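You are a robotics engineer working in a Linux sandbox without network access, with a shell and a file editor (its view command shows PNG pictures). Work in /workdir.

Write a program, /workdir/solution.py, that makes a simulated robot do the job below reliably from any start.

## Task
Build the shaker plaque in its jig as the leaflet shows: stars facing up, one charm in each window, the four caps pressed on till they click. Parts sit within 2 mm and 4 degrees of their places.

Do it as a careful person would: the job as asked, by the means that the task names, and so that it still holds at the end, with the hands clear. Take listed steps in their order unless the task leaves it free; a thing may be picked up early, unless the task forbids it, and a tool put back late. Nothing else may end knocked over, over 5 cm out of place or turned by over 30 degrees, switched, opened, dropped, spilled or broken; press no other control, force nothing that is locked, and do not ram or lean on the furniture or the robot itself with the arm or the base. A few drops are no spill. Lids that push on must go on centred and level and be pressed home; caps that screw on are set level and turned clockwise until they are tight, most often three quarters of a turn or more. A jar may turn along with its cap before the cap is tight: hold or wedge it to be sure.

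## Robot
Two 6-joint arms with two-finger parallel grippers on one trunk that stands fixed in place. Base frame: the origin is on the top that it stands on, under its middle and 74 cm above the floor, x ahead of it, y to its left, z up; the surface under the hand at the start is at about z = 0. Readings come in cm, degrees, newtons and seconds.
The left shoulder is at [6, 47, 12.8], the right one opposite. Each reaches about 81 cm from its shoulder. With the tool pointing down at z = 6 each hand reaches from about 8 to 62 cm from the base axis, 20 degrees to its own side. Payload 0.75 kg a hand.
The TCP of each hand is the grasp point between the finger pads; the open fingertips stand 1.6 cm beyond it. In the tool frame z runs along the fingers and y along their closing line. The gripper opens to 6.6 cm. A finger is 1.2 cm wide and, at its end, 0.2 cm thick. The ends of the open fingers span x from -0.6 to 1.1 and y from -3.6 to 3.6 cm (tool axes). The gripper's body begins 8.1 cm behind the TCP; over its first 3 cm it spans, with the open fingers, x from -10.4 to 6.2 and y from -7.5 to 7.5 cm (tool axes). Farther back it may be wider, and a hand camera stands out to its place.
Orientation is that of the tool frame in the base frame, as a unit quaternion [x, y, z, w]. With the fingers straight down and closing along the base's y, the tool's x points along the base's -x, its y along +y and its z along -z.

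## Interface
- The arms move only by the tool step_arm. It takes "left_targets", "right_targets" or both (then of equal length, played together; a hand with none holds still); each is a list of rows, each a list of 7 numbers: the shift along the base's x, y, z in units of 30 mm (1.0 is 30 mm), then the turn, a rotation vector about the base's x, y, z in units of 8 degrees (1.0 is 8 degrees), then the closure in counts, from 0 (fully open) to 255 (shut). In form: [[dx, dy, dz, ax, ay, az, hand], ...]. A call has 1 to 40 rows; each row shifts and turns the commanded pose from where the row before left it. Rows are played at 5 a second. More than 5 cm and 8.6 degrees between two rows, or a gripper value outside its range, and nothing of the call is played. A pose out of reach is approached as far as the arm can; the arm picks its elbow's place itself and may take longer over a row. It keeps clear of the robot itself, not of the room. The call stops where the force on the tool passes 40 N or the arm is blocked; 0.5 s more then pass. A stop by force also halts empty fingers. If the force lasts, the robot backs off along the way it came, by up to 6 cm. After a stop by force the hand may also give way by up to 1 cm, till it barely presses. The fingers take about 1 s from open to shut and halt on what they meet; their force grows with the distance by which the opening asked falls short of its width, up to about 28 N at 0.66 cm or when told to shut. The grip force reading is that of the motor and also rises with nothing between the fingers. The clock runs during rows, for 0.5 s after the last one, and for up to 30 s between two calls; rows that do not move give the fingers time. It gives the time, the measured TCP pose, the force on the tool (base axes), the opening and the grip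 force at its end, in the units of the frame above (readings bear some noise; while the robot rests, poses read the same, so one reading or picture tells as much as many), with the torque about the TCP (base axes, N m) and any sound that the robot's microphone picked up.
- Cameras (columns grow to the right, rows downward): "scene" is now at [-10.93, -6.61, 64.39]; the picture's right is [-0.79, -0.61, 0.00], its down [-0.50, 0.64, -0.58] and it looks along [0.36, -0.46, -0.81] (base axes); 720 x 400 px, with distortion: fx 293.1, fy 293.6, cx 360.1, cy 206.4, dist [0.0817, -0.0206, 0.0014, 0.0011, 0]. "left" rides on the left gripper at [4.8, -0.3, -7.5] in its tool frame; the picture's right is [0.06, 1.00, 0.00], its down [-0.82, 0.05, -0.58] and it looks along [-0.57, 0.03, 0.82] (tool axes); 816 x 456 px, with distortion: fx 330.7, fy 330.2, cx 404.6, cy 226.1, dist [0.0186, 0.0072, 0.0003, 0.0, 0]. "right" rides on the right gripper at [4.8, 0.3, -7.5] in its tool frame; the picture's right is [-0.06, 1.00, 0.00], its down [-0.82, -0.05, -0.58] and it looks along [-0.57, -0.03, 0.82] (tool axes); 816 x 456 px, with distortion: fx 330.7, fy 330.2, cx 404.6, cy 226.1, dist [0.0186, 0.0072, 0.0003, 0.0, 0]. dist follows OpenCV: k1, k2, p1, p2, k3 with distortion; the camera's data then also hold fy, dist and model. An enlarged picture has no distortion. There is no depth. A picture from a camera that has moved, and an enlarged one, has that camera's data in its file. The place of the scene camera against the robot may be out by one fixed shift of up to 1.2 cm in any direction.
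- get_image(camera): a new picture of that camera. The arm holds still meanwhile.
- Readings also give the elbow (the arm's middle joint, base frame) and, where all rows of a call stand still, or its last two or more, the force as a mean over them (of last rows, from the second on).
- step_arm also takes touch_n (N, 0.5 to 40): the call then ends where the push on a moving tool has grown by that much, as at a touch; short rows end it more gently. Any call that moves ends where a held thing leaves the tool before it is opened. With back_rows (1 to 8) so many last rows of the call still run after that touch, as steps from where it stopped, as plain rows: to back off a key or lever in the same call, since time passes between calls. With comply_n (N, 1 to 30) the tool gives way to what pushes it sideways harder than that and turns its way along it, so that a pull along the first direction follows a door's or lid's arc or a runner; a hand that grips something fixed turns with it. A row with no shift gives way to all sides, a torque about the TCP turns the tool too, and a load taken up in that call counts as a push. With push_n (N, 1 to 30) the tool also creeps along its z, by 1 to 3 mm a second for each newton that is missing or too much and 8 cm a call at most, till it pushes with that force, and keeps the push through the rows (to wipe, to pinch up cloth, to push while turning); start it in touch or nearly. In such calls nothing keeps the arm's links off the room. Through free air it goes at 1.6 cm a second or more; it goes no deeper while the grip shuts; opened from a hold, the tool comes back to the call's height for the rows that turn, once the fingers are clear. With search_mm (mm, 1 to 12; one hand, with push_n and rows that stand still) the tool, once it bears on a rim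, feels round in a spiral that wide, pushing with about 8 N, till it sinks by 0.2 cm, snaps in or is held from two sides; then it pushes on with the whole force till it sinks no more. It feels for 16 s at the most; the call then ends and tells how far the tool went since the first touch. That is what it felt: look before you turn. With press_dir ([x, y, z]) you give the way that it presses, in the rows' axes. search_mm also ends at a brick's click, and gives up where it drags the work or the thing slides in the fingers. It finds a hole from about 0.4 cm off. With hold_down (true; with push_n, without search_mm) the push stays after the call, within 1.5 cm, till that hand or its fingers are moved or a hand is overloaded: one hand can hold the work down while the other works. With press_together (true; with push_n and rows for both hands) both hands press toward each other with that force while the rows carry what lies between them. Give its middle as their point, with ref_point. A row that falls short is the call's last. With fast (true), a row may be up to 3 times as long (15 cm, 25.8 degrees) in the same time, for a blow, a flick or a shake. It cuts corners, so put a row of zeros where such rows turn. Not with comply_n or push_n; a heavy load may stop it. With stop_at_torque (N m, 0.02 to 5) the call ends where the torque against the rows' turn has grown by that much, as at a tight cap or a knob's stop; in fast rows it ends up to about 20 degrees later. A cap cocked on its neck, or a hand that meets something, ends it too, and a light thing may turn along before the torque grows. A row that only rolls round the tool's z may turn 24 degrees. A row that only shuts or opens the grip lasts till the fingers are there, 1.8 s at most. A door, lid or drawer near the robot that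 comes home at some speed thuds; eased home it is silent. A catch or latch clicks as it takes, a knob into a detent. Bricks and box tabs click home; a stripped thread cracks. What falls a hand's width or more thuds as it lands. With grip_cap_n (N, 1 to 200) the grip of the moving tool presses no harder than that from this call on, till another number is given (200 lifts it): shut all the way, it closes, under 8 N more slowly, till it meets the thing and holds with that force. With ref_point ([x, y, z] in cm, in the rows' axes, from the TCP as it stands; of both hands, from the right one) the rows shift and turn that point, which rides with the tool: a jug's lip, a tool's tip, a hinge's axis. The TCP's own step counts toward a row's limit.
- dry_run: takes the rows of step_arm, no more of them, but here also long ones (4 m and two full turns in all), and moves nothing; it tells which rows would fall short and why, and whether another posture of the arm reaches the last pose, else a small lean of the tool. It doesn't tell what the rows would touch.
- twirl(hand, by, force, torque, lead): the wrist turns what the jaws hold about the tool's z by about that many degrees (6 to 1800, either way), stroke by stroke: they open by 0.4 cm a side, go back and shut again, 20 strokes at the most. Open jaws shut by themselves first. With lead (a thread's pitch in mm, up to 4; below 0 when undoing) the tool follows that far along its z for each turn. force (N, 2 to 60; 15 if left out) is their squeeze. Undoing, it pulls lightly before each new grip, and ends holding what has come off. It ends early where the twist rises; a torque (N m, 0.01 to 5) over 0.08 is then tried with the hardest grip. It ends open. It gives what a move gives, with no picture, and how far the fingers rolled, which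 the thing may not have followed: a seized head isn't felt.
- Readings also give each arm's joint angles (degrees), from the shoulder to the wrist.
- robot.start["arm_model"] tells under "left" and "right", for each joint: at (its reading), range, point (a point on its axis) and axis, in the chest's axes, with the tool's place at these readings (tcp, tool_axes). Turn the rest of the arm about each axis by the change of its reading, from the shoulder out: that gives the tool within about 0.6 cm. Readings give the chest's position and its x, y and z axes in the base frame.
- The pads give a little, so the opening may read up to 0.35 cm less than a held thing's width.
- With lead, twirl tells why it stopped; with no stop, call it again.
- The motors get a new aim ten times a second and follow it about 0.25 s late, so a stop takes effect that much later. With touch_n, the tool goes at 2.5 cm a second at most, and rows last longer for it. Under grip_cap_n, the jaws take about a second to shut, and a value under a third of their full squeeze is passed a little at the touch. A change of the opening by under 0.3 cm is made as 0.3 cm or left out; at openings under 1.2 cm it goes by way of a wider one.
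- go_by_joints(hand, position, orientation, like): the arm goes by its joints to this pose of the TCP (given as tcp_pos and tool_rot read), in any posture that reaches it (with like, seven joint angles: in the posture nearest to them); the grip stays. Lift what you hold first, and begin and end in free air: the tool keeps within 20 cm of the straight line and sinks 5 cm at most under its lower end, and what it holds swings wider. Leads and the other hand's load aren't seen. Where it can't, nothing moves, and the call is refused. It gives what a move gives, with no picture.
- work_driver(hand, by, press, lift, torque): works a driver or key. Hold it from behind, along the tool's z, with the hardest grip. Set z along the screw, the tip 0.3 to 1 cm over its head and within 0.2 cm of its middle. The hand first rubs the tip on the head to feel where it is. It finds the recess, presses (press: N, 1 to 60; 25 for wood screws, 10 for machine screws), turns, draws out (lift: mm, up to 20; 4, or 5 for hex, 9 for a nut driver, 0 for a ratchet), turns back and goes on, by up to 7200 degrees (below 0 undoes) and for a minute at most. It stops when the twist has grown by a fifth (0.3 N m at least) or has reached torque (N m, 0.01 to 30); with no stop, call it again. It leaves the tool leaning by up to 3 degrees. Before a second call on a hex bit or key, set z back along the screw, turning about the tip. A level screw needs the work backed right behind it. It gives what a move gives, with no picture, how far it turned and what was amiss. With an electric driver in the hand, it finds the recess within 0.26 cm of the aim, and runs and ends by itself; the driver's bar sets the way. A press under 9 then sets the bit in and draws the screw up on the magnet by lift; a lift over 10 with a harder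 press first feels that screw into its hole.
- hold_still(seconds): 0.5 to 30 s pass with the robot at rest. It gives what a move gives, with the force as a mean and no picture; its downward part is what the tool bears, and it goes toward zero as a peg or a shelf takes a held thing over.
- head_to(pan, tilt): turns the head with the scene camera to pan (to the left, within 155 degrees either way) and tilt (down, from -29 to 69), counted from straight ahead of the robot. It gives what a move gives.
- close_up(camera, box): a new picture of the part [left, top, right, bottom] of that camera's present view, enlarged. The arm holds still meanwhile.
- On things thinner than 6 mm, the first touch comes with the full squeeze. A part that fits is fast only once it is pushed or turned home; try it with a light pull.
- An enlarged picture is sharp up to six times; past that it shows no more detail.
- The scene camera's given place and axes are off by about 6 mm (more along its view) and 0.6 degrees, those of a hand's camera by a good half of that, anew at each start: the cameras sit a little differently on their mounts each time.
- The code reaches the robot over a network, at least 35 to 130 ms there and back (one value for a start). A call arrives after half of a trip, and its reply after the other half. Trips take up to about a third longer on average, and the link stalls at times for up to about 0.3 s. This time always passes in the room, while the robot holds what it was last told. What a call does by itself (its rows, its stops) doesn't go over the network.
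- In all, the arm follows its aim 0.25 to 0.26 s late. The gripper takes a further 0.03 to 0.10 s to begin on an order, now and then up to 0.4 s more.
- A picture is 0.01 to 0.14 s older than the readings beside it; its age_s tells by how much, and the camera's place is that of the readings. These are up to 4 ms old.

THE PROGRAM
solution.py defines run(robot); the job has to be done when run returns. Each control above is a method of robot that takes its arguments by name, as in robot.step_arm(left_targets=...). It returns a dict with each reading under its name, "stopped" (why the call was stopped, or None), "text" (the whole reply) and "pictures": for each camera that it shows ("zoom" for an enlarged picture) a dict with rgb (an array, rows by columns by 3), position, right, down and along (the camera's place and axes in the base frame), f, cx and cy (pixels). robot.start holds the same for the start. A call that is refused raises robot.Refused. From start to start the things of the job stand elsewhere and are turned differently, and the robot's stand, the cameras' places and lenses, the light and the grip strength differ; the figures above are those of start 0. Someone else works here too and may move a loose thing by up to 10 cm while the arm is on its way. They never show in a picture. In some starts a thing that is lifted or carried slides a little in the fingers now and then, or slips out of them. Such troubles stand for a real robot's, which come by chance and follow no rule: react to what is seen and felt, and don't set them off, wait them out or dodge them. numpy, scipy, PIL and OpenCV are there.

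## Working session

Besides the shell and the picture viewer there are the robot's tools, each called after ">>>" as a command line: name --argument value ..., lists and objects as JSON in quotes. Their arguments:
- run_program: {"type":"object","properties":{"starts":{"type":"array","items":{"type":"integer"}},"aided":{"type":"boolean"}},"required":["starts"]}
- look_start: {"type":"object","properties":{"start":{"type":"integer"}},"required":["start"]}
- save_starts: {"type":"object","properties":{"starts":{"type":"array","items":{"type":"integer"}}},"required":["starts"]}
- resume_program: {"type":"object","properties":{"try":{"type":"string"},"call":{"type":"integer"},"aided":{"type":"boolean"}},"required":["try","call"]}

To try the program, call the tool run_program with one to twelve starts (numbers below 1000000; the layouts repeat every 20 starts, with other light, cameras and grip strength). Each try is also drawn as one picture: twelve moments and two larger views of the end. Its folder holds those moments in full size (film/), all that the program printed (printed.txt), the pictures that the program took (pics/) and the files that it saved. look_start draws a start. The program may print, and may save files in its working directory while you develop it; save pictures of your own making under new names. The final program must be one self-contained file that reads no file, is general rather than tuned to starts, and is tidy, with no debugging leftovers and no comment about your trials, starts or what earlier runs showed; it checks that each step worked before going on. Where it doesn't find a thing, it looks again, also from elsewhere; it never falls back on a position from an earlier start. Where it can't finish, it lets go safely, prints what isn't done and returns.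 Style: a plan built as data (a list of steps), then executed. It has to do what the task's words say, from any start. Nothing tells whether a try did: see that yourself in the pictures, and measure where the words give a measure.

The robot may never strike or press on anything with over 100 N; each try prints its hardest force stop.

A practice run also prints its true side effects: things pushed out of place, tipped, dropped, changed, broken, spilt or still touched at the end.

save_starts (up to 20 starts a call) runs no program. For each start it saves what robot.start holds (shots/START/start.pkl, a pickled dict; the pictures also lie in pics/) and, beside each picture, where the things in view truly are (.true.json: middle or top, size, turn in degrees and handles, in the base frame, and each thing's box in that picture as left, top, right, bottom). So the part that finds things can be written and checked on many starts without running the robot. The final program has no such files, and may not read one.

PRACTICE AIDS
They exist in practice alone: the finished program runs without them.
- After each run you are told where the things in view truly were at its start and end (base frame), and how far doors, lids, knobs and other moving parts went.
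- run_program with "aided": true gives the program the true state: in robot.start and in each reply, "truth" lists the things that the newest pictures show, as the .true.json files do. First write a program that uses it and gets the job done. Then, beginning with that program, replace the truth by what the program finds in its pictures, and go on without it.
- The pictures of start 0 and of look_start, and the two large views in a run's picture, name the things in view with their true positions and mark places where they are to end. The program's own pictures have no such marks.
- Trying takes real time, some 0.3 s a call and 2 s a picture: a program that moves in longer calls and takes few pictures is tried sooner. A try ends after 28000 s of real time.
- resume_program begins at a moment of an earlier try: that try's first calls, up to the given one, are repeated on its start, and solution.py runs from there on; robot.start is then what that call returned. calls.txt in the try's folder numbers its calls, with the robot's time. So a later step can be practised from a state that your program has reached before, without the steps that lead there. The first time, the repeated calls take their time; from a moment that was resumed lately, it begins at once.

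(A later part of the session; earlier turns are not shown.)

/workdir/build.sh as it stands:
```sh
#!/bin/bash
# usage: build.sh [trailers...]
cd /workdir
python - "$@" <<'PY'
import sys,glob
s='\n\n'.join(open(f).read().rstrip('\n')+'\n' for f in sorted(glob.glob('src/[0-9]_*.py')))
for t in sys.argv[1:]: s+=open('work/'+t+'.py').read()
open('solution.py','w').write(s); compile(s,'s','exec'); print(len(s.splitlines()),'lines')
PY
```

```bash
cd /workdir && sed -n 400,760p src/4_job.py; cat work/dev.py work/inject.py work/resume.py work/inject.txt
```

```text
        def settled(fit):
            return fit.poses[0] if part.symmetry else aligned(part, fit.poses[0], guess)

        def moves(fit):
            return apply(settled(fit), part.corners()) - apply(guess, part.corners())

        reaches = (0.45, 0.25, 0.15, 0.08, 0.04)
        fits = [fit_pose(views, part.edges, guess, spread, reaches[first:]) for first in (0, 2)]
        if max(fit.agreement[0] for fit in fits) < 0.8:
            slid = [wide.hand @ twist((x, 0, z, 0, pitch, 0)) @ load.held
                    for x in (-0.5, 0, 0.5) for z in (0, 0.3) for pitch in (-24, -12, -5, 0, 5, 12, 24)]
            fits += [fit_pose(views, part.edges, T, 2 * np.array(spread), reaches) for T in slid]
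        fit = max(fits, key=lambda fit: fit.agreement[0] - 0.15 * np.abs(moves(fit)).max() / max(part.radius / 2, 1))
        note("in hand", part.name, fit.agreement, gap(settled(fit), guess), arm.opening)
        if fit.agreement[0] < 0.5:
            raise Setback(f"the {part.name} does not sit right in the fingers")
        load.held = inverse(wide.hand) @ settled(fit)
        return np.linalg.norm(moves(fit)[:, :2], axis=1).max()

    # -- handling parts

    def risk(self, hand, points):
        """A cost for the gripper's points coming near the leaflets or into the jig."""
        return 40 * self.room.intrusion(apply(hand, GRIPPER_BODY)) + 1000 * self.plaque.clash(apply(hand, points))

    def choose_grip(self, part, sighting):
        """The grip that the arm can reach and that keeps best clear of other things, or None."""
        arm, place = self.arm, sighting.place
        liked = 45 if part.is_layer else arm.kinematics.bearing(place[:3, 3])
        grips = toppled_grips(place) if part is CAP and is_toppled(place) else GRIPS[part]
        swept = {width: gripper_points(width, opening) for width, opening in {(g.width, g.opening) for g in grips}}

        def cost(grip):
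            hand = place @ grip.hand
            crowding = 0 if part.is_layer else sighting.crowding(hand, grip.width)
            tried = sum(distance(hand, T) < 1.5 and abs(wrap(arm.yaw_at(hand) - arm.yaw_at(T), 180)) < 35
                        for T in self.blocked)
            return (grip.cost + abs(wrap(arm.yaw_at(hand) - liked)) + 4 * tilt_of(hand @ FLIP) + 600 * crowding
                    + 1000 * tried + self.risk(hand, swept[grip.width] if sighting.chart else GRIPPER_BODY))

        from_above = [grip for grip in grips if tilt_of(place @ grip.hand @ FLIP) < 52]
        grip = next((grip for grip in sorted(from_above, key=cost) if arm.may_go(place @ grip.hand)), None)
        if grip: note("grip", arm.yaw_at(place @ grip.hand), tilt_of(place @ grip.hand @ FLIP), grip.width, "cost", cost(grip), "clash", self.plaque.clash(apply(place @ grip.hand, swept[grip.width])))
        return grip

    def pick(self, part, sighting):
        arm = self.arm
        grip = self.choose_grip(part, sighting)
        if grip is None:
            raise Setback(f"the {part.name} is out of reach")
        place, hand = sighting.place, sighting.place @ grip.hand
        arm.travel(arm.lifted(hand @ shift(z=-3 if part.is_layer else -2.5)), min(arm.goal[2, 3], TRAVEL_HEIGHT + 1))
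        if not part.is_layer:
            place = self.look_again(part).place
            moved = part.middle(place) - part.middle(sighting.place)
            if np.abs(moved).max() > 1 or np.abs(gap(place, sighting.place)[3:]).max() > (60 if part is CAP else 25):
                raise Setback(f"the {part.name} has moved")
            hand = shift(*moved) @ hand if part is CAP else place @ grip.hand
        if grip in ACROSS:
            hand = shift(z=-np.clip(hand[2, 3] - self.plaque.ground(hand[None, :3, 3], 1.5)[0] - 0.1, 0, 0.3)) @ hand
        hand = shift(z=min(self.plaque.clash(apply(hand, gripper_points(grip.width, grip.opening))), 0.2)) @ hand
        arm.set_opening(grip.opening)
        self.blocked.append(hand)
        arm.settle(arm.over(hand, 0.9 if part is SPACER or is_toppled(place) else 0.6), 0.1, 3 * part.is_layer)
        if arm.sink_to(hand[2, 3]) > 0.3:
            raise Setback(f"the fingers do not get down beside the {part.name}")
        note("at grip", gap(arm.hand, hand), arm.force)
        arm.set_opening(0, 6)
        note("shut", arm.opening, arm.squeeze, gap(arm.hand, hand))
        if not -grip.slack < arm.opening + 0.1 - grip.width < 0.35:
            raise Setback(f"the fingers did not take hold of the {part.name}")
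        self.blocked.pop()
        held = inverse(arm.hand) @ place
        held[1, 3] = inverse(grip.hand)[1, 3]
        self.load = Load(part, grip, held, self.leads[part].pop(0))
        lowest = apply(place, part.corners())[:, 2].min()
        arm.rise(arm.goal[2, 3] + max(CARRY_HEIGHT - lowest, 1.5), speed=6)

    def carry(self, place, height, yaw):
        """Brings the load over a place. Returns the place, turned so that the hand's yaw comes near this one."""
        arm, load = self.arm, self.load
        points = gripper_points(load.grip.width, load.grip.width + 1.2)

        def cost(place):
            hand = place @ inverse(load.held)
            return abs(wrap(arm.yaw_at(hand) - yaw)) + self.risk(hand, points if load.part is CAP else GRIPPER_BODY)

        places = sorted((place @ turn((0, 0, angle)) for angle in range(0, 360, load.part.symmetry or 15)), key=cost)
        place = next((T for T in places if arm.may_go(T @ inverse(load.held))), None)
        if place is None:
            raise Setback(f"the {load.part.name} cannot be placed from this grip")
        arm.travel(shift(z=height) @ place @ inverse(load.held), arm.goal[2, 3])
        self.in_hand()
        return place

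    def line_up(self, place, clearance, tolerance):
        """Holds the load still over a place, and makes sure that it has not slid meanwhile."""
        arm, load = self.arm, self.load
        for _ in range(4):
            if tilt_of(arm.hand @ load.held) > 20:
                break
            arm.settle(arm.over(place @ inverse(load.held), clearance), tolerance, 7 * load.part.is_layer)
            if self.in_hand() < tolerance + 0.03:
                return
        raise Setback(f"the {load.part.name} does not hold steady in the fingers")

    def lower(self, z):
        """Sinks until the load's underside is at this height. Returns how far above it the load stays."""
        arm = self.arm
        return arm.sink_to(arm.hand[2, 3] + z - (arm.hand @ self.load.held)[2, 3])

    def release(self, place, room, height):
        """Lets go of the load at a place, at first opening by this much only, and rises to a height."""
        arm, load = self.arm, self.load
        self.load = None
        self.leads[load.part].insert(0, place)
        arm.set_opening(load.grip.width + room, 5)
        arm.rise(height, speed=6)
        arm.set_opening(FULL_OPENING)

    def set_down(self):
        """Puts a layer back, and a small part on the bare table, as upright as the wrist allows."""
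        arm, load = self.arm, self.load
        points = gripper_points(load.grip.width, load.grip.opening)
        if load.part.is_layer:
            place = aligned(load.part, level(load.origin), arm.hand @ load.held)
            if distance(place, self.plaque.jig) < 8:
                place = flat(*place[:2, 3], POST_TOP, yaw_of(place))
            hand = shift(z=0.05) @ place @ inverse(load.held)
        else:
            bulk = np.vstack([points, apply(load.held, load.part.corners())])
            hands = [pointing_down(self.room.spare_place(), yaw, lean) for yaw in ROUND for lean in SETTING_LEANS]
            hands = [shift(z=0.1 - apply(T, bulk)[:, 2].min()) @ T for T in hands]
            hands.sort(key=lambda T: 5 * tilt_of(T @ load.held) + tilt_of(T @ FLIP) + self.risk(T, points)
                       + 0.2 * abs(arm.yaw_at(T) - arm.yaw_at(arm.goal)))
            hand = next(filter(arm.may_go, hands), hands[0])
        note("set down", hand[:3, 3], arm.yaw_at(hand), tilt_of(hand @ FLIP), tilt_of(hand @ load.held))
        arm.rise(CARRY_HEIGHT + 1.5, speed=4)
        arm.travel(shift(z=2) @ hand, CARRY_HEIGHT + 1.5)
        arm.settle(arm.over(hand, 0.5), 0.25)
        arm.sink_to(hand[2, 3])
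        place = hand @ load.held
        self.release(place if load.part.is_layer else shift(*hand[:2, 3]), 1.6, TRAVEL_HEIGHT)

    def recover(self):
        """Sets down what the fingers hold, and lifts the open hand clear."""
        arm, load = self.arm, self.load
        arm.play([arm.aim] * 3)
        if load and arm.opening > 0.5:
            self.set_down()
        elif load:
            place = level(arm.hand @ load.held)
            below = self.plaque.ground(place[None, :3, 3], 1.5 if load.part.is_layer else 0)[0]
            place[2, 3] = min(place[2, 3], POST_TOP) if below and load.part.is_layer else below
            self.leads[load.part].insert(0, place)
            self.load = None
        if arm.closure == SHUT and arm.opening > 0.5:
            arm.set_opening(arm.opening + 1.0)
        arm.rise(TRAVEL_HEIGHT)
        arm.set_opening(FULL_OPENING)

    # -- the leaflet's steps

    def lay(self, layer):
        """Threads a layer onto the posts, unless it has fallen into place."""
        arm, plaque = self.arm, self.plaque
        yaw = 0 if layer is SPACER else 90
        self.look_at_posts(yaw)
        sighting = self.find(layer)
        if not plaque.is_seated(layer, sighting):
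            self.pick(layer, sighting)
            self.thread(yaw)
            arm.travel(viewpoint(layer, plaque.seat(layer), yaw), TRAVEL_HEIGHT)
            if not plaque.is_seated(layer, self.look_again(layer)):
                raise Setback(f"the {layer.name} does not lie flat")
        plaque.layers.append(layer)

    def thread(self, yaw):
        arm, load = self.arm, self.load
        layer, seat = load.part, self.plaque.seat(load.part)
        entry = self.carry(self.plaque.back @ shift(z=POST_TOP - 0.1), 1.3, yaw)
        self.line_up(entry, 0.45, 0.06)
        short = self.lower(entry[2, 3] - 0.35)
        note("entered", short, gap(arm.hand @ load.held, entry), arm.force)
        if short > 0.3:
            raise Setback(f"the {layer.name} did not go over the posts")
        fingertips = inverse(load.held)[2, 3]
        lowest = seat[2, 3] + max(0.05 - fingertips, 0.1)
        arm.move(shift(z=lowest - entry[2, 3]) @ entry @ inverse(load.held), speed=2.5)
        self.in_hand()
        miss = gap(aligned(layer, arm.hand @ load.held, seat), seat)
        note("down", miss, arm.force)
        if np.abs(miss[:2]).max() > 0.4 or miss[2] > 0.9 or np.abs(miss[3:]).max() > 3:
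            raise Setback(f"the {layer.name} did not slide down the posts")
        self.release(seat, 1.2, TRAVEL_HEIGHT)

    def put_in(self, charm):
        """Puts a charm into the middle of its window."""
        window = self.plaque.seat(SPACER) @ shift(CHARMS[charm])
        sighting = self.find(charm)
        if distance(sighting.place, window) > 2 or sighting.place[2, 3] > self.plaque.top - 0.2:
            self.pick(charm, sighting)
            self.drop_into(window)
            sighting = self.look_again(charm)
        for _ in range(5):
            window = self.plaque.seated_pose(SPACER, sighting.views) @ shift(CHARMS[charm])
            place, window = sighting.place, aligned(charm, window, sighting.place)
            miss = gap(place, window)
            note("placed", miss, truth_near(place, "charm"))
            if np.linalg.norm(miss[:2]) > 2 or miss[2] > SPACER.height - 0.2:
                raise Setback(f"the {charm.name} is not in its window")
            lies_flat = miss[2] < 0.3 and tilt_of(place) < 8
            if lies_flat and np.linalg.norm(miss[:2]) < 0.16 and abs(miss[5]) < 3:
                return
            self.slide(charm, place, window)
            sighting = self.look_again(charm)
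        if not lies_flat:
            raise Setback(f"the {charm.name} does not lie flat in its window")
        print(f"The {charm.name} lies in its window, but off the middle.")

    def drop_into(self, window):
        arm, load = self.arm, self.load
        place = self.carry(window, 3.6, arm.yaw_at(arm.goal))
        views = self.look_past_load(apply(window, raised(rectangle(7, 7), SPACER.height)))
        place = self.plaque.seated_pose(SPACER, views) @ inverse(self.plaque.seat(SPACER)) @ place
        fingertips = inverse(load.held)[2, 3] - tip_drop(tilt_of(load.held @ FLIP))
        over = shift(z=SPACER.height + 0.15 - fingertips) @ place
        for tolerance in (0.08, 0.1, 0.12, np.inf):
            self.line_up(over, 0.65, 0.06)
            short = self.lower(over[2, 3])
            note("at window", gap(arm.hand @ load.held, place), arm.force)
            if distance(arm.hand @ load.held, place) < tolerance and short > -2 * tolerance:
                break
            arm.sink(-1.1)
        self.release(place, 0.45, self.plaque.top + 3)

    def slide(self, charm, place, target):
        """Slides a charm to a target with the shut fingertips on its top."""
        arm = self.arm
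        top = apply(place, (0, 0, charm.height))
        turning = np.clip(wrap(yaw_of(target) - yaw_of(place)), -60, 60)
        hand = pointing_down(top + (0, 0, tip_drop(tilt_of(place))), arm.kinematics.bearing(top) - turning / 2)
        arm.travel(shift(z=2.5) @ hand, TRAVEL_HEIGHT)
        arm.set_opening(0, 6)
        arm.settle(arm.over(hand, 0.5), 0.12)
        arm.sink_to(hand[2, 3] - 0.15)
        arm.sink(PUSH[0])
        arm.drag(flat(*target[:2, 3], 0, turning) @ shift(*-charm.middle(place)[:2]))
        arm.sink(-1)
        self.leads[charm][0] = target
        arm.rise(self.plaque.top + 3)
        arm.set_opening(FULL_OPENING)

    def cap_post(self, index):
        """Puts a cap on a post and presses it home."""
        seat = self.plaque.back @ shift(*POSTS[index], self.plaque.top)

        def is_on_post(place):
            return distance(place, seat) < 0.5 and place[2, 3] < POST_TOP - 0.2 and tilt_of(place) < 15

        sighting = self.find(CAP)
        if not is_on_post(sighting.place):
            self.pick(CAP, self.stand_up(sighting))
            self.fit_cap(index)
            sighting = self.look_again(CAP)
            if not is_on_post(sighting.place):
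                raise Setback("the cap did not stay on the post")
        self.press_home(flat(*sighting.place[:2, 3], seat[2, 3], 0))
        self.plaque.caps.append(self.leads[CAP].pop(0))
        self.clicks_before = self.arm.clicks

    def stand_up(self, sighting):
        """Stands a toppled cap on its open end."""
        for _ in range(5):
            if not is_toppled(sighting.place):
                return sighting
            self.pick(CAP, sighting)
            self.set_down()
            sighting = self.find(CAP)
        raise Setback("the cap does not stand up")

    def fit_cap(self, index):
        arm, load, plaque = self.arm, self.load, self.plaque
        for _ in range(3):
            tip = self.carry(plaque.back @ shift(*POSTS[index], POST_TOP), 3.2, arm.yaw_at(arm.goal))
            views = self.look_past_load(apply(tip, raised(circle(0.8), -0.3)))
            entry = aligned(CAP, plaque.post_tip(index, views), tip)
            self.line_up(entry, 0.4, 0.035)
            short = self.lower(entry[2, 3] - 0.35)
            note("entered", short, gap(arm.hand @ load.held, entry), arm.force, truth_near(entry))
            if short < 0.2 and self.in_hand() < 0.15:
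                break
            arm.sink(-1.2)
        else:
            raise Setback("the cap did not go over the post")
        self.clicks_before = arm.clicks
        arm.press((5, 10))
        self.release(entry @ shift(z=plaque.top + 0.15 - POST_TOP), 1.2, TRAVEL_HEIGHT)

    def press_home(self, place):
        """Presses a cap with the shut fingers until it clicks."""
        arm = self.arm
        if arm.clicks == self.clicks_before:
            top = pointing_down(apply(place, (0, 0, CAP.height + 0.2)), arm.yaw_at(arm.goal))
            arm.travel(shift(z=1.5) @ top, TRAVEL_HEIGHT)
            arm.set_opening(0, 6)
            arm.settle(arm.over(top, 0.4), 0.12)
            arm.sink(0.45)
            arm.press((8, 14, 19, 23, 27, 31, 35))
            arm.rise(TRAVEL_HEIGHT)
            arm.set_opening(FULL_OPENING)
        note("cap", arm.clicks - self.clicks_before, truth_near(place))
        if arm.clicks == self.clicks_before:
            raise Setback("the cap did not click")

    # -- running the plan

    def attempt(self, step, arguments):
        """Carries out a step, starting it anew after a setback. Returns whether it is done."""
        for _ in range(ATTEMPTS):
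            try:
                step(self, *arguments)
                return True
            except (Setback, self.robot.Refused) as trouble:
                print(f"Setback: {trouble}")
                note("SETBACK", trouble)
            for _ in range(3):
                try:
                    self.recover()
                    break
                except (Setback, self.robot.Refused) as trouble:
                    print(f"Setback while letting go: {trouble}")
                    note("SETBACK in recover", trouble)
        return False


PUSH = [0.2]
PLAN = [
    ("clear the view", Job.clear_view),
    ("survey the table", Job.survey),
    ("calibrate the arm", Job.calibrate),
    ("lay the starry board", Job.lay, BOARD),
    ("lay the spacer frame", Job.lay, SPACER),
    *[(f"put in the {charm.name}", Job.put_in, charm) for charm in CHARMS],
    ("lay the clear pane", Job.lay, PANE),
    ("lay the front frame", Job.lay, FRONT),
    *[(f"press on cap {index + 1}", Job.cap_post, index) for index in range(len(POSTS))],
]


def run(robot):
    job = Job(robot)
    for index, (_, step, *arguments) in enumerate(PLAN):
        if not job.attempt(step, arguments):
            print("Not done: " + "; ".join(name for name, *_ in PLAN[index:]) + ".")
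            break
    else:
        print("The plaque is built.")
    job.attempt(Job.park, ())


# ================================================================ development trailer
import pickle as _pickle, os as _os, time as _time, traceback as _tb
np.set_printoptions(precision=2, suppress=True, linewidth=200)
_LOG, _NOTES, _STATE = [], open("notes.txt", "w"), {"pic": 0, "t": 0}
def note(*a):
    print(len(_LOG), f"{_STATE['t']:.0f}s", *[f"{x:.2f}" if isinstance(x, float) else x for x in a], file=_NOTES, flush=True)
def truth_near(T, name="cap"):
    tr = _STATE.get("truth") or []
    tr = tr["things"] if isinstance(tr, dict) else tr
    c = [t for t in tr if name in t["name"]]
    if not c: return None
    t = min(c, key=lambda t: np.hypot(*(np.array(t["centre"][:2]) - T[:2, 3])))
    return np.array(t["centre"]), {k: v for k, v in t.items() if "tilt" in k}
def _pack(r):
    r = dict(r)
    if r.get("pictures"):
        r["pictures"] = {k: dict(p, rgb=cv2.imencode(".png", np.asarray(p["rgb"]), [cv2.IMWRITE_PNG_COMPRESSION, 1])[1]) for k, p in r["pictures"].items()}
    return r
class _Spy:
    def __init__(s, robot):
        s._r, s.start, s.Refused = robot, robot.start, robot.Refused
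        s._f = open("log.pkl", "wb"); _pickle.dump(("start", {}, _pack(robot.start)), s._f)
    def __getattr__(s, name):
        def call(**k):
            r = getattr(s._r, name)(**k)
            _LOG.append(name); _pickle.dump((name, k, _pack(r)), s._f); s._f.flush()
            _STATE["t"] = r.get("time_s", _STATE["t"])
            if r.get("truth"): _STATE["truth"] = r["truth"]
            if r.get("stopped"): note("STOPPED", r["stopped"])
            if r.get("heard"): note("SOUND", r["heard"])
            if name == "step_arm" and ("reach" in r["text"][:400] or "short" in r["text"][:400]): note("TEXT", r["text"][:200])
            return r
        return call
_PARTS = {p.name: p for p in (JIG, BOARD, SPACER, PANE, FRONT, STAR, HEART, DISC, CAP)}
class _P(_pickle.Pickler):
    def persistent_id(s, o):
        if isinstance(o, Part): return "part:" + o.name
        if isinstance(o, _Spy): return "robot"
        if isinstance(o, type) and o.__module__ == Job.__module__: return "class:" + o.__name__
def _dump(o):
    if isinstance(o, Part): return ("part", o.name)
    if isinstance(o, _Spy): return ("robot",)
    if type(o).__module__ == Job.__module__: return ("obj", type(o).__name__, _dump(vars(o)))
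    if isinstance(o, dict): return ("dict", [(_dump(k), _dump(v)) for k, v in o.items() if not (isinstance(k, str) and k == "pictures")])
    if isinstance(o, (list, tuple, set)): return ("seq", type(o), [_dump(v) for v in o])
    return ("raw", o)
def _load(d, robot):
    if d[0] == "part": return _PARTS[d[1]]
    if d[0] == "robot": return robot
    if d[0] == "obj":
        o = object.__new__(globals()[d[1]]); vars(o).update(_load(d[2], robot)); return o
    if d[0] == "dict": return {_load(k, robot): _load(v, robot) for k, v in d[1]}
    if d[0] == "seq": return d[1](_load(v, robot) for v in d[2])
    return d[1]
def _wrap(k, step):
    def wrapped(job, *a):
        if not _os.path.exists(f"state{k}.pkl"): _pickle.dump(_dump(job), open(f"state{k}.pkl", "wb"))
        _pickle.dump(_dump(job), open(f"state{k}_{len(_LOG)}.pkl", "wb"))
        note("=====", k, step.__name__, *[getattr(x, "name", x) for x in a], "t", _STATE["t"])
        return step(job, *a)
    wrapped.__name__, wrapped.__doc__ = step.__name__, step.__doc__
    return wrapped
PLAN[:] = [(name, _wrap(k, step), *a) for k, (name, step, *a) in enumerate(PLAN)]
_run = run
def run(robot):
    try:
        _run(_Spy(robot))
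    except Exception:
        note(_tb.format_exc()); raise

# drops the load on purpose, to practise the recoveries
_INJ = {"left": None, "seen": {}}
_CFG = eval(open("/workdir/work/inject.txt").read())
_m = re.search(r"start(\d+)", _os.getcwd())
_START = int(_m.group(1)) if _m else -1
note("cwd", _os.getcwd(), _START)
_RNG = np.random.default_rng(_START + 1 + _CFG.get("seed", 0))
_play0, _pick0 = Arm.play, Job.pick
def _pick(self, part, sighting):
    key = (part.name, len(self.plaque.caps))
    n = _INJ["seen"][key] = _INJ["seen"].get(key, 0) + 1
    _INJ["job"], _INJ["left"] = self, None
    kind = "layer" if part.is_layer else "cap" if part is CAP else "charm"
    if _START >= _CFG["from"] or _START < 0:
        if n <= _CFG[kind][0]: _INJ["left"] = int(_RNG.integers(*_CFG[kind][1:]))
    return _pick0(self, part, sighting)
def _play(self, aims, closures=None):
    job = _INJ.get("job")
    if job and job.load and _INJ["left"] is not None:
        if _INJ["left"] < len(aims):
            k = max(_INJ["left"], 1); _INJ["left"] = None
            c = 255 * max(1 - (self.opening + 0.55) / 6.6, 0)
            a = list(aims[:k + 2]); a += [a[-1]] * (k + 4 - len(a))
            _play0(self, a, [self.closure] * k + [c] * (len(a) - k))
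            _play0(self, [self.aim] * 4, [255] * 4)
            note("INJECTED", job.load.part.name, (self.hand @ job.load.held)[:3, 3], self.opening)
            raise Setback("injected slip")
        _INJ["left"] -= len(aims)
    return _play0(self, aims, closures)
Arm.play, Job.pick = _play, _pick
_measure0 = Job.measure
def _measure(self, part, guess):
    s = _measure0(self, part, guess)
    word = {"starry board": "starry", "spacer frame": "spacer", "clear pane": "pane", "teal front frame": "teal", "cap": "press cap"}.get(part.name, part.name)
    if s is None or tilt_of(s.place) > 2 or distance(s.place, guess) > 1: note("   truth", truth_near(s.place if s else guess, word))
    return s
Job.measure = _measure

_RUN, _STEP, _END = open("/workdir/work/resume.txt").read().split()
PLAN[:] = PLAN[int(_STEP.split("_")[0]):int(_END)]
def Job(robot, _J=Job):
    globals()["Job"] = _J
    job = _load(_pickle.load(open(f"/workdir/runs/{_RUN}/state{_STEP}.pkl", "rb")), robot)
    vars(job).setdefault("blocked", [])
    return job
{"from":1000,"layer":(0,12,90),"charm":(0,15,85),"cap":(1,12,85)}
```

```bash
cd /workdir && cp -r src work/src_021 && ./build.sh dev inject && cat work/n.sh && ls runs | tail -30 && nproc
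```

```text
1859 lines
#!/bin/bash
# n.sh RUN FROMCALL TOCALL : notes without the settle tries
awk -v a=$2 -v b=$3 '$1>=a && $1<=b' /workdir/runs/$1/notes.txt | grep -v "^[0-9]* [0-9]*s    try" | sed "s/np.float64//g; s/array//g; s/Grip(width=[0-9.]*, depth=[0-9.()]*, /(/; s/centre=.*cost=[0-9.]*//; s/; the commanded pose.*//; s/  */ /g" | cut -c1-${4:-150}
012_start3
013_start0
014_start0
015_start101
015_start102
015_start117
016_start101
016_start104
016_start106
016_start108
016_start111
016_start117
017_start1003
017_start1006
017_start1014
017_start111
018_start1005
018_start1020
018_start22
018_start31
019_start1001
019_start1004
019_start1006
019_start1007
019_start1012
019_start1018
020_start1003
020_start1006
021_start1006
021_start22
2
```

>>> run_program --starts '[1004,1007,1012,1018,1006,25]' --aided true

```text
start 1004: the program ran to its end; ended at 868 s after 517 calls; force stops 0; side effects: none; picture: runs/022_start1004/film.png
truly, at the start (base frame, cm): starry backing board middle [38.9, -23.2, 1.6], turned -90.0 degrees; thick spacer frame middle [20.9, -43.7, 1.9], turned -90.0 degrees; clear pane middle [29.0, -43.2, 1.6], turned -90.0 degrees; teal front frame middle [38.9, -43.7, 1.6], turned -90.0 degrees; yellow star charm middle [19.0, -19.3, 0.5], turned 57.0 degrees; red heart charm middle [30.0, -9.3, 0.5], turned -120.0 degrees; pink disc charm middle [41.4, -2.7, 0.5], turned 47.0 degrees; brass press cap middle [32.5, -1.8, 0.7], turned 172.0 degrees; brass press cap middle [37.4, -9.3, 0.7], turned 152.0 degrees; brass press cap middle [21.0, -13.7, 0.7], turned -74.0 degrees; brass press cap middle [14.8, -34.9, 0.7], turned -104.0 degrees; keeper bar middle [38.9, 49.8, 0.5], turned -90.0 degrees; orange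 dotty washi roll middle [29.9, 44.3, 0.8], turned 127.0 degrees; teal dotty washi roll middle [29.9, 52.3, 0.8], turned -122.0 degrees; plaque back middle [27.9, -23.2, 2.8], turned -90.0 degrees; washi stand leaflet middle [58.3, 29.8, 13.3], turned -90.0 degrees
truly, at the end (base frame, cm): starry backing board middle [27.9, -23.2, 2.2], turned -90.0 degrees; thick spacer frame middle [27.9, -23.2, 2.8], turned -90.0 degrees; clear pane middle [28.0, -23.2, 3.5], turned -90.0 degrees; teal front frame middle [28.0, -23.2, 3.8], turned -90.0 degrees; yellow star charm middle [27.7, -19.2, 2.8], turned 54.0 degrees; red heart charm middle [27.8, -23.3, 2.8], turned -90.0 degrees; pink disc charm middle [27.8, -27.3, 2.8], turned 48.0 degrees; brass press cap middle [32.5, -1.8, 0.7], turned 172.0 degrees; brass press cap middle [37.4, -9.3, 0.7], turned 152.0 degrees; brass press cap middle [21.9, -8.7, 0.7], turned -70.0 degrees; brass press cap middle [26.3, -16.4, 4.7], turned -20.0 degrees; keeper bar middle [38.9, 49.8, 0.5], turned -90.0 degrees; orange dotty washi roll middle [29.9, 44.3, 0.8], turned 127.0 degrees; teal dotty washi roll middle [29.9, 52.3, 0.8], turned -122.0 degrees; washi stand leaflet middle [58.3, 29.8, 13.3], turned -90.0 degrees; green dotty washi roll middle [21.9, 44.3, 0.8], turned -159.0 degrees
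Setback: injected slip
Setback: the cap has moved
Setback: the fingers do not get down beside the cap
Setback: the cap has moved
Setback: the cap has moved
Setback: the cap has moved
Setback: the cap has moved
Setback: the cap has moved
Setback: the cap has moved
Setback: the cap has moved
Not done: press on cap 2; press on cap 3; press on cap 4.

start 1007: the program ran to its end; ended at 1694 s after 963 calls; force stops 0; side effects: none; picture: runs/022_start1007/film.png
truly, at the start (base frame, cm): starry backing board middle [38.9, -23.2, 1.6], turned -90.0 degrees; thick spacer frame middle [20.9, -43.8, 1.9], turned -90.0 degrees; clear pane middle [30.2, -43.5, 1.6], turned -90.0 degrees; teal front frame middle [39.6, -44.4, 1.6], turned -87.0 degrees; yellow star charm middle [12.8, -27.4, 0.5], turned -128.0 degrees; red heart charm middle [28.7, -9.0, 0.5], turned -65.0 degrees; pink disc charm middle [13.4, -32.7, 0.5], turned 116.0 degrees; brass press cap middle [38.2, -9.3, 0.7], turned -78.0 degrees; brass press cap middle [34.7, -4.7, 0.7], turned 126.0 degrees; brass press cap middle [14.7, -11.5, 0.7], turned 155.0 degrees; brass press cap middle [39.2, -1.1, 0.7], turned -166.0 degrees; keeper bar middle [38.9, 49.7, 0.5], turned -90.0 degrees; orange dotty washi roll middle [29.9, 44.3, 0.8], turned 127.0 degrees; teal dotty washi roll middle [29.9, 52.2, 0.8], turned -122.0 degrees; washi stand leaflet middle [58.3, 29.8, 13.3], turned -90.0 degrees; green dotty washi roll middle [21.9, 44.3, 0.8], turned -159.0 degrees
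truly, at the end (base frame, cm): starry backing board middle [27.8, -23.3, 2.2], turned -90.0 degrees; thick spacer frame middle [27.8, -23.3, 2.8], turned -90.0 degrees; clear pane middle [27.8, -23.3, 3.5], turned -90.0 degrees; teal front frame middle [27.8, -23.3, 3.8], turned -90.0 degrees; yellow star charm middle [27.8, -19.5, 2.8], turned -162.0 degrees; red heart charm middle [27.8, -23.3, 2.8], turned -90.0 degrees; pink disc charm middle [27.8, -27.2, 2.8], turned 117.0 degrees; brass press cap middle [29.4, -16.3, 4.7], turned -39.0 degrees; brass press cap middle [26.2, -16.3, 4.7], turned -85.0 degrees; brass press cap middle [26.2, -30.1, 4.7], turned -33.0 degrees; brass press cap middle [29.4, -30.1, 4.7], turned -127.0 degrees; keeper bar middle [38.9, 49.7, 0.5], turned -90.0 degrees; orange dotty washi roll middle [29.9, 44.3, 0.8], turned 127.0 degrees; teal dotty washi roll middle [29.9, 52.2, 0.8], turned -122.0 degrees; washi stand leaflet middle [58.3, 29.8, 13.3], turned -90.0 degrees; green dotty washi roll middle [21.9, 44.3, 0.8], turned -159.0 degrees
Setback: injected slip
Setback: the cap has moved
Setback: injected slip
Setback: the cap has moved
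Setback: the cap has moved
Setback: the cap has moved
Setback: injected slip
Setback: injected slip
Setback while letting go: something is in the way of the hand
Setback while letting go: something is in the way of the hand
Setback while letting go: something is in the way of the hand
Setback: the cap has moved
Setback while letting go: something is in the way of the hand
Setback while letting go: something is in the way of the hand
Setback while letting go: something is in the way of the hand
Setback: the cap has moved
Setback while letting go: something is in the way of the hand
Setback while letting go: something is in the way of the hand
Setback while letting go: something is in the way of the hand
Setback: the cap is out of reach
Setback while letting go: something is in the way of the hand
Setback while letting go: something is in the way of the hand
Setback while letting go: something is in the way of the hand
Setback: the cap has moved
Setback while letting go: something is in the way of the hand
Setback while letting go: something is in the way of the hand
Setback while letting go: something is in the way of the hand
Setback: the cap has moved
Setback while letting go: something is in the way of the hand
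Setback while letting go: something is in the way of the hand
Setback while letting go: something is in the way of the hand
The plaque is built.

start 1012: the program ran to its end; ended at 1440 s after 857 calls; force stops 0; side effects: none; picture: runs/022_start1012/film.png
truly, at the start (base frame, cm): starry backing board middle [43.9, -23.2, 1.6], turned -90.0 degrees; thick spacer frame middle [25.9, -43.7, 1.9], turned -90.0 degrees; clear pane middle [35.0, -43.2, 1.6], turned -83.0 degrees; teal front frame middle [43.3, -43.5, 1.6], turned -85.0 degrees; yellow star charm middle [19.1, 3.5, 0.5], turned -112.0 degrees; red heart charm middle [34.1, -9.3, 0.5], turned -86.0 degrees; pink disc charm middle [25.3, -25.9, 0.5], turned 93.0 degrees; brass press cap middle [39.9, -7.2, 0.7], turned 122.0 degrees; brass press cap middle [46.5, -2.7, 0.7], turned 31.0 degrees; brass press cap middle [20.2, -7.1, 0.7], turned 30.0 degrees; brass press cap middle [41.1, -11.7, 0.7], turned 1.0 degrees; orange dotty washi roll middle [34.9, 44.3, 0.8], turned 127.0 degrees; keeper bar middle [43.9, 49.8, 0.5], turned -90.0 degrees; teal dotty washi roll middle [34.9, 52.3, 0.8], turned -122.0 degrees; plaque back middle [32.9, -23.2, 2.8], turned -90.0 degrees; green dotty washi roll middle [26.9, 44.3, 0.8], turned -159.0 degrees
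truly, at the end (base frame, cm): starry backing board middle [32.9, -23.3, 2.2], turned -90.0 degrees; thick spacer frame middle [32.8, -23.3, 2.8], turned -90.0 degrees; clear pane middle [32.9, -23.3, 3.5], turned -90.0 degrees; teal front frame middle [32.9, -23.3, 3.8], turned -90.0 degrees; yellow star charm middle [32.9, -19.4, 2.8], turned -90.0 degrees; red heart charm middle [32.9, -23.5, 2.8], turned -91.0 degrees; pink disc charm middle [32.9, -27.4, 2.8], turned 94.0 degrees; brass press cap middle [34.4, -16.4, 4.7], turned -87.0 degrees; brass press cap middle [34.5, -30.2, 4.7], turned 14.0 degrees; brass press cap middle [31.3, -30.2, 4.7], turned 165.0 degrees; brass press cap middle [31.2, -16.4, 4.7], turned -49.0 degrees; orange dotty washi roll middle [34.9, 44.3, 0.8], turned 127.0 degrees; keeper bar middle [43.9, 49.8, 0.5], turned -90.0 degrees; teal dotty washi roll middle [34.9, 52.3, 0.8], turned -122.0 degrees; green dotty washi roll middle [26.9, 44.3, 0.8], turned -159.0 degrees; iron stand base middle [33.9, 29.8, 5.1], turned -90.0 degrees
Setback: the arm stopped: stopped in row 8 (right hand): the held thing left the tool; the commanded pose is now the measured one
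Setback: the fingers did not take hold of the star charm
Setback: injected slip
Setback: injected slip
Setback: something is in the way of the hand
Setback: something is in the way of the hand
Setback: something is in the way of the hand
Setback: injected slip
Setback: the cap is not where it should be
Setback: the cap has moved
Setback: the arm stopped: stopped in row 16 (right hand): the held thing left the tool; the commanded pose is now the measured one
Setback: injected slip
Setback: the cap has moved
The plaque is built.

start 1018: the program ran to its end; ended at 929 s after 523 calls; force stops 0; side effects: none; picture: runs/022_start1018/film.png
truly, at the start (base frame, cm): starry backing board middle [38.6, -23.4, 1.6], turned -85.0 degrees; thick spacer frame middle [20.9, -43.8, 1.9], turned -90.0 degrees; clear pane middle [30.2, -43.3, 1.6], turned -93.0 degrees; teal front frame middle [39.5, -43.8, 1.6], turned -94.0 degrees; yellow star charm middle [8.3, -18.6, 0.5], turned -58.0 degrees; red heart charm middle [25.4, -6.4, 0.5], turned -61.0 degrees; pink disc charm middle [35.4, 6.5, 0.5], turned 95.0 degrees; brass press cap middle [32.9, -9.1, 0.7], turned -105.0 degrees; brass press cap middle [11.5, -28.2, 0.7], turned 141.0 degrees; brass press cap middle [12.1, -11.9, 0.7], turned 32.0 degrees; brass press cap middle [44.4, -24.5, 0.7], turned -48.0 degrees; keeper bar middle [38.9, 49.7, 0.5], turned -90.0 degrees; orange dotty washi roll middle [29.9, 44.3, 0.8], turned 127.0 degrees; washi stand leaflet middle [58.3, 29.8, 13.3], turned -90.0 degrees; green dotty washi roll middle [21.9, 44.3, 0.8], turned -159.0 degrees; iron stand base middle [28.9, 29.7, 5.1], turned -90.0 degrees
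truly, at the end (base frame, cm): starry backing board middle [27.9, -23.4, 2.2], turned -90.0 degrees; thick spacer frame middle [27.9, -23.4, 2.8], turned -90.0 degrees; clear pane middle [28.0, -23.4, 3.5], turned -90.0 degrees; teal front frame middle [28.0, -23.4, 3.8], turned -90.0 degrees; yellow star charm middle [28.0, -19.4, 2.8], turned -90.0 degrees; red heart charm middle [27.9, -23.4, 2.8], turned -91.0 degrees; pink disc charm middle [27.9, -27.5, 2.8], turned 92.0 degrees; brass press cap middle [47.0, -22.9, 0.7], turned 76.0 degrees; brass press cap middle [11.5, -28.2, 0.7], turned 141.0 degrees; brass press cap middle [12.1, -11.9, 0.7], turned 32.0 degrees; brass press cap middle [26.4, -16.4, 4.7], turned -119.0 degrees; keeper bar middle [38.9, 49.7, 0.5], turned -90.0 degrees; orange dotty washi roll middle [29.9, 44.3, 0.8], turned 127.0 degrees; teal dotty washi roll middle [29.9, 52.2, 0.8], turned -122.0 degrees; washi stand leaflet middle [58.3, 29.8, 13.3], turned -90.0 degrees; green dotty washi roll middle [21.9, 44.3, 0.8], turned -159.0 degrees
Setback: injected slip
Setback: the cap has moved
Setback: injected slip
Setback: the cap has moved
Setback: the cap has moved
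Setback: the fingers did not take hold of the cap
Setback: the cap has moved
Setback: the fingers did not take hold of the cap
Setback: the cap has moved
Setback: the cap has moved
Setback: the fingers did not take hold of the cap
Not done: press on cap 2; press on cap 3; press on cap 4.

start 1006: the program ran to its end; ended at 1080 s after 652 calls; force stops 0; side effects: none; picture: runs/022_start1006/film.png
truly, at the start (base frame, cm): starry backing board middle [38.0, -24.0, 1.6], turned -92.0 degrees; thick spacer frame middle [20.9, -43.7, 1.9], turned -90.0 degrees; clear pane middle [29.9, -44.0, 1.6], turned -86.0 degrees; teal front frame middle [39.4, -43.6, 1.6], turned -96.0 degrees; yellow star charm middle [30.7, -6.2, 0.5], turned 8.0 degrees; red heart charm middle [9.8, -5.6, 0.5], turned -93.0 degrees; pink disc charm middle [6.9, -19.9, 0.5], turned -177.0 degrees; brass press cap middle [36.9, -11.7, 0.7], turned 146.0 degrees; brass press cap middle [24.2, -2.4, 0.7], turned 5.0 degrees; brass press cap middle [16.1, 10.5, 0.7], turned -34.0 degrees; brass press cap middle [15.3, -23.8, 0.7], turned -18.0 degrees; yellow dotty washi roll middle [29.9, 7.3, 0.8], turned 164.0 degrees; red dotty washi roll middle [21.9, 7.3, 0.8], turned 90.0 degrees; thumb nut middle [38.9, 10.8, 0.7], turned 90.0 degrees; blue dotty washi roll middle [29.9, 15.3, 0.8], turned -85.0 degrees; pink dotty washi roll middle [21.9, 15.3, 0.8], turned -11.0 degrees
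truly, at the end (base frame, cm): starry backing board middle [27.9, -23.2, 2.2], turned -90.0 degrees; thick spacer frame middle [27.9, -23.2, 2.8], turned -90.0 degrees; clear pane middle [27.9, -23.2, 3.5], turned -90.0 degrees; teal front frame middle [27.9, -23.2, 3.8], turned -90.0 degrees; yellow star charm middle [27.9, -19.1, 2.8], turned -19.0 degrees; red heart charm middle [27.9, -23.3, 2.8], turned -90.0 degrees; pink disc charm middle [27.9, -27.2, 2.8], turned -177.0 degrees; brass press cap middle [26.3, -16.4, 4.7], turned -141.0 degrees; brass press cap middle [26.3, -30.2, 4.7], turned 1.0 degrees; brass press cap middle [29.5, -30.2, 4.7], turned -25.0 degrees; brass press cap middle [29.5, -16.4, 4.7], turned -22.0 degrees; plaque back middle [27.9, -23.3, 2.8], turned -90.0 degrees; washi stand leaflet middle [58.3, 29.8, 13.3], turned -90.0 degrees; shaker plaque leaflet middle [57.1, -29.5, 13.3], turned -90.0 degrees
Setback: injected slip
Setback: injected slip
Setback: the cap has moved
Setback: the cap did not go over the post
Setback: injected slip
The plaque is built.

start 25: the program ran to its end; ended at 843 s after 521 calls; force stops 0; side effects: none; picture: runs/022_start25/film.png
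truly, at the start (base frame, cm): starry backing board middle [39.2, -23.2, 1.6], turned -83.0 degrees; thick spacer frame middle [20.9, -43.7, 1.9], turned -90.0 degrees; clear pane middle [29.8, -44.1, 1.6], turned -93.0 degrees; teal front frame middle [39.7, -44.2, 1.6], turned -92.0 degrees; yellow star charm middle [38.7, -10.9, 0.5], turned -28.0 degrees; red heart charm middle [19.0, -4.4, 0.5], turned -120.0 degrees; pink disc charm middle [15.0, -32.1, 0.5], turned -120.0 degrees; brass press cap middle [19.7, -24.0, 0.7], turned 117.0 degrees; brass press cap middle [13.4, -16.1, 0.7], turned -62.0 degrees; brass press cap middle [33.6, -11.0, 0.7], turned -50.0 degrees; brass press cap middle [25.2, 1.9, 0.7], turned -76.0 degrees; keeper bar middle [38.9, 49.8, 0.5], turned -90.0 degrees; orange dotty washi roll middle [29.9, 44.3, 0.8], turned 127.0 degrees; washi stand leaflet middle [58.3, 29.8, 13.3], turned -90.0 degrees; plaque back middle [27.9, -23.2, 2.8], turned -90.0 degrees; iron stand base middle [28.9, 29.8, 5.1], turned -90.0 degrees
truly, at the end (base frame, cm): starry backing board middle [27.9, -23.2, 2.2], turned -90.0 degrees; thick spacer frame middle [27.8, -23.3, 2.8], turned -90.0 degrees; clear pane middle [27.8, -23.3, 3.5], turned -90.0 degrees; teal front frame middle [27.9, -23.3, 3.8], turned -90.0 degrees; yellow star charm middle [27.9, -19.1, 2.8], turned -18.0 degrees; red heart charm middle [27.8, -23.3, 2.8], turned -90.0 degrees; pink disc charm middle [27.8, -27.3, 2.8], turned -122.0 degrees; brass press cap middle [26.2, -16.4, 4.7], turned 118.0 degrees; brass press cap middle [26.3, -30.2, 4.7], turned -62.0 degrees; brass press cap middle [29.4, -16.4, 4.7], turned -51.0 degrees; brass press cap middle [29.5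, -30.2, 4.7], turned -79.0 degrees; keeper bar middle [38.9, 49.8, 0.5], turned -90.0 degrees; orange dotty washi roll middle [29.9, 44.3, 0.8], turned 127.0 degrees; teal dotty washi roll middle [29.9, 52.3, 0.8], turned -122.0 degrees; washi stand leaflet middle [58.3, 29.8, 13.3], turned -90.0 degrees; green dotty washi roll middle [21.9, 44.3, 0.8], turned -159.0 degrees
Setback: the cap did not stay on the post
The plaque is built.
```

```bash
cd /workdir && grep -n "=====\|INJECTED" runs/022_start1004/notes.txt | tail -14 | cut -c1-120; a=$(grep "INJECTED" runs/022_start1004/notes.txt | head -1 | cut -d' ' -f1); work/n.sh 022_start1004 $a 600 170 | head -120
```

```text
155:238 386s ===== 8 lay clear pane t 386.00
177:272 442s ===== 9 lay teal front frame t 441.60
199:306 496s ===== 10 cap_post 0 t 495.80
213:330 534s INJECTED cap [ 28.25 -17.34   5.98] 0.00
215:333 539s ===== 10 cap_post 0 t 538.60
265:413 695s ===== 11 cap_post 1 t 694.80
272:424 705s ===== 11 cap_post 1 t 705.10
282:439 735s ===== 11 cap_post 1 t 734.80
290:450 754s ===== 11 cap_post 1 t 753.50
298:461 771s ===== 11 cap_post 1 t 771.40
306:472 789s ===== 11 cap_post 1 t 788.60
314:483 805s ===== 11 cap_post 1 t 805.20
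322:494 824s ===== 11 cap_post 1 t 824.50
330:505 842s ===== 11 cap_post 1 t 842.50
330 534s INJECTED cap [ 28.25 -17.34 5.98] 0.00
330 534s SETBACK injected slip
333 539s ===== 10 cap_post 0 t 538.60
334 539s grip 60.36 0.00 1.44 cost 7.25 clash 0.55
337 541s measure cap 0.83 [1.] 47 [ 28.89 -18.47 4.25] -5.84 89.54
337 541s truth (([ 27.4, -18.6, 4.3]), {'tilt': 90})
338 541s grip -95.86 0.00 1.70 cost 441.69 clash 0.05
341 552s measure cap 0.79 [1.] 2 [ 29.11 -18.4 4.29] -5.81 89.63
341 552s truth (([ 27.4, -18.6, 4.3]), {'tilt': 90})
346 565s at grip [-0.1 -0.08 0.02 0.16 0.32 -0.18] [-0.5 -0.7 0.8]
347 567s shut 1.34 32.10 [-0.16 -0.14 -0.04 -0.23 0.59 -0.01]
349 569s set down [17.5 -3.75 0.88] -60.00 48.00 41.92
359 592s grip 75.00 0.00 1.44 cost 0.10 clash 0
362 601s measure cap 0.88 [0.97] 2 [16.71 -2.91 0.01] 0.74 0.06
362 601s truth (([15.3, -2.3, 0.7]), {'tilt': 0})
363 601s grip 75.00 0.00 1.44 cost 1.33 clash 0
366 603s measure cap 0.84 [1.] 2 [16.69 -2.91 0.02] 0.32 0.03
370 614s at grip [ 0.09 -0.08 -0.12 -0.07 -0.02 0.35] [-0.6 -0.6 1.6]
371 617s shut 1.34 30.70 [-0.17 0.03 -0.19 -0.07 -0.03 0.26]
376 622s in hand cap [1.] [-0. 0.05 -0. -0.09 -0.04 0. ] 1.34
378 622s seated [0.85] [-0.08 -0.05 -0.05 -0. -0.01 0.06]
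378 622s post [0.98] [ 0.02 0.01 -0. 0. -0. 0. ]
391 660s in hand cap [0.96] [ 0. 0. 0. 0.07 -0.11 -0. ] 1.34
392 663s entered -0.05 [-0.05 -0.06 -0.4 -0.47 0.16 -0.12] [-0.8 -1. -0.4] (([ 26.4, -16.4, 4.9]), {'tilt': 0})
394 663s in hand cap [1.] [-0. -0.01 0.02 -0. -0.02 0. ] 1.34
395 665s press 5 [ 27.75 -16.94 4.15] [ 0.4 -0.4 5.7] 0
396 666s press 10 [ 27.73 -16.93 4.14] [ 1.1 0.7 10.2] 0
402 673s measure cap 0.72 [0.92] 2 [ 27.75 -16.89 4.24] 0.25 0.01
408 687s press 8 [ 27.66 -16.85 5.44] [ 0.5 -1.4 10.6] 0
409 688s press 14 [ 27.59 -16.81 5.36] [ 3.6 0.9 16.5] 0
410 690s SOUND snap
410 690s press 19 [ 27.41 -16.79 5.26] [ 2.8 -0.7 20.9] 1
413 695s cap 1 (([ 26.3, -16.4, 4.7]), {'tilt': 0})
413 695s ===== 11 cap_post 1 t 694.80
414 695s grip 75.00 0.00 1.44 cost 11.32 clash 0
417 697s measure cap 0.92 [1.] 2 [ 22.5 -14.26 0.02] 0.19 0.05
418 697s grip 75.00 0.00 1.44 cost 11.76 clash 0
421 700s measure cap 0.18 [0.84] 19 [ 25.21 -16.91 0.72] -1.81 82.22
421 700s truth (([ 26.3, -16.4, 4.7]), {'tilt': 0})
421 700s SETBACK the cap has moved
424 705s ===== 11 cap_post 1 t 705.10
425 705s grip 63.50 0.00 1.44 cost 6.07 clash 4.03
428 707s measure cap 0.17 [0.88] 18 [ 26.15 -16.95 1.32] 0.98 91.33
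428 707s truth (([ 26.3, -16.4, 4.7]), {'tilt': 0})
429 707s grip 165.99 0.00 1.70 cost 1234.05 clash 0.59
432 714s measure cap 0.05 [0.89] 2 [ 26.2 -16.98 1.3 ] 1.00 91.33
432 714s truth (([ 26.3, -16.4, 4.7]), {'tilt': 0})
436 729s SETBACK the fingers do not get down beside the cap
439 735s ===== 11 cap_post 1 t 734.80
440 735s grip 61.00 0.00 1.44 cost 4.94 clash 3.85
443 740s measure cap 0.12 [0.9] 54 [ 25.4 -18.53 1.47] 8.04 87.80
443 740s truth (([ 26.3, -16.4, 4.7]), {'tilt': 0})
444 740s grip 0.10 20.00 1.70 cost 1051.61 clash 0.56
447 747s measure cap 0.12 [0.84] 15 [ 25.04 -19.54 3.19] 112.33 137.09
447 747s truth (([ 26.3, -16.4, 4.7]), {'tilt': 0})
447 747s SETBACK the cap has moved
450 754s ===== 11 cap_post 1 t 753.50
451 754s grip 58.63 0.00 1.44 cost 3.38 clash 0.26
454 758s measure cap 0.16 [0.83] 54 [ 25.5 -20.29 1.31] 0.53 84.10
454 758s truth (([ 26.3, -16.4, 4.7]), {'tilt': 0})
455 758s grip 0.03 20.00 1.70 cost 1159.93 clash 0.69
458 765s measure cap 0.15 [0.87] 14 [ 25.45 -19.83 2.71] 0.63 90.71
458 765s truth (([ 26.3, -16.4, 4.7]), {'tilt': 0})
458 765s SETBACK the cap has moved
461 771s ===== 11 cap_post 1 t 771.40
462 771s grip 54.57 0.00 1.44 cost 0.18 clash 1.14
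465 776s measure cap 0.18 [0.85] 63 [ 25.52 -21.39 1.29] -1.99 84.70
465 776s truth (([ 26.3, -16.4, 4.7]), {'tilt': 0})
466 776s grip 0.05 10.00 1.70 cost 1131.73 clash 0.76
469 782s measure cap 0.19 [0.87] 13 [ 26.39 -23.91 2.66] 113.68 138.09
469 782s truth (([ 26.3, -16.4, 4.7]), {'tilt': 0})
469 782s SETBACK the cap has moved
472 789s ===== 11 cap_post 1 t 788.60
473 789s grip 47.13 0.00 1.44 cost 1.40 clash 1.19
476 792s measure cap 0.21 [0.84] 60 [ 25.38 -26.82 2.26] -12.72 86.05
476 792s truth (([ 26.3, -16.4, 4.7]), {'tilt': 0})
477 792s grip -0.42 10.00 1.70 cost 374.88 clash 0
480 799s measure cap 0.15 [0.82] 8 [ 25.68 -30.15 2.82] -111.50 140.10
480 799s truth (([ 26.3, -16.4, 4.7]), {'tilt': 0})
480 799s SETBACK the cap has moved
483 805s ===== 11 cap_post 1 t 805.20
484 805s grip 42.10 0.00 1.44 cost 1.56 clash 1.03
487 808s measure cap 0.14 [0.81] 101 [ 26.35 -33.06 5.71] 54.57 143.90
487 808s truth (([ 26.3, -16.4, 4.7]), {'tilt': 0})
488 808s grip 118.22 30.00 1.70 cost 599.21 clash 0
491 818s measure cap 0.11 [0.89] 105 [ 25.56 -30.18 1.56] -6.89 88.11
491 818s truth (([ 26.3, -16.4, 4.7]), {'tilt': 0})
491 818s SETBACK the cap has moved
494 824s ===== 11 cap_post 1 t 824.50
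495 824s grip 46.34 0.00 1.44 cost 5.66 clash 2.29
498 830s measure cap 0.21 [0.86] 69 [ 26.63 -33.28 4.79] -26.27 85.34
498 830s truth (([ 26.3, -16.4, 4.7]), {'tilt': 0})
499 830s grip 61.03 20.00 1.70 cost 227.42 clash 0
502 836s measure cap 0.25 [0.81] 89 [ 26.37 -30.81 3.51] 2.66 140.84
502 836s truth (([ 26.3, -16.4, 4.7]), {'tilt': 0})
502 836s SETBACK the cap has moved
505 842s ===== 11 cap_post 1 t 842.50
506 842s grip 31.56 0.00 1.44 cost 6.91 clash 0.34
509 846s measure cap 0.10 [0.88] 122 [ 27.28 -31.91 2.67] 112.63 140.59
509 846s truth (([ 26.3, -16.4, 4.7]), {'tilt': 0})
510 846s grip 75.62 42.00 1.70 cost 2594.59 clash 1.64
513 854s measure cap 0.27 [0.83] 71 [ 28.08 -28.82 3.94] 27.44 89.54
513 854s truth (([ 26.3, -16.4, 4.7]), {'tilt': 0})
513 854s SETBACK the cap has moved
```

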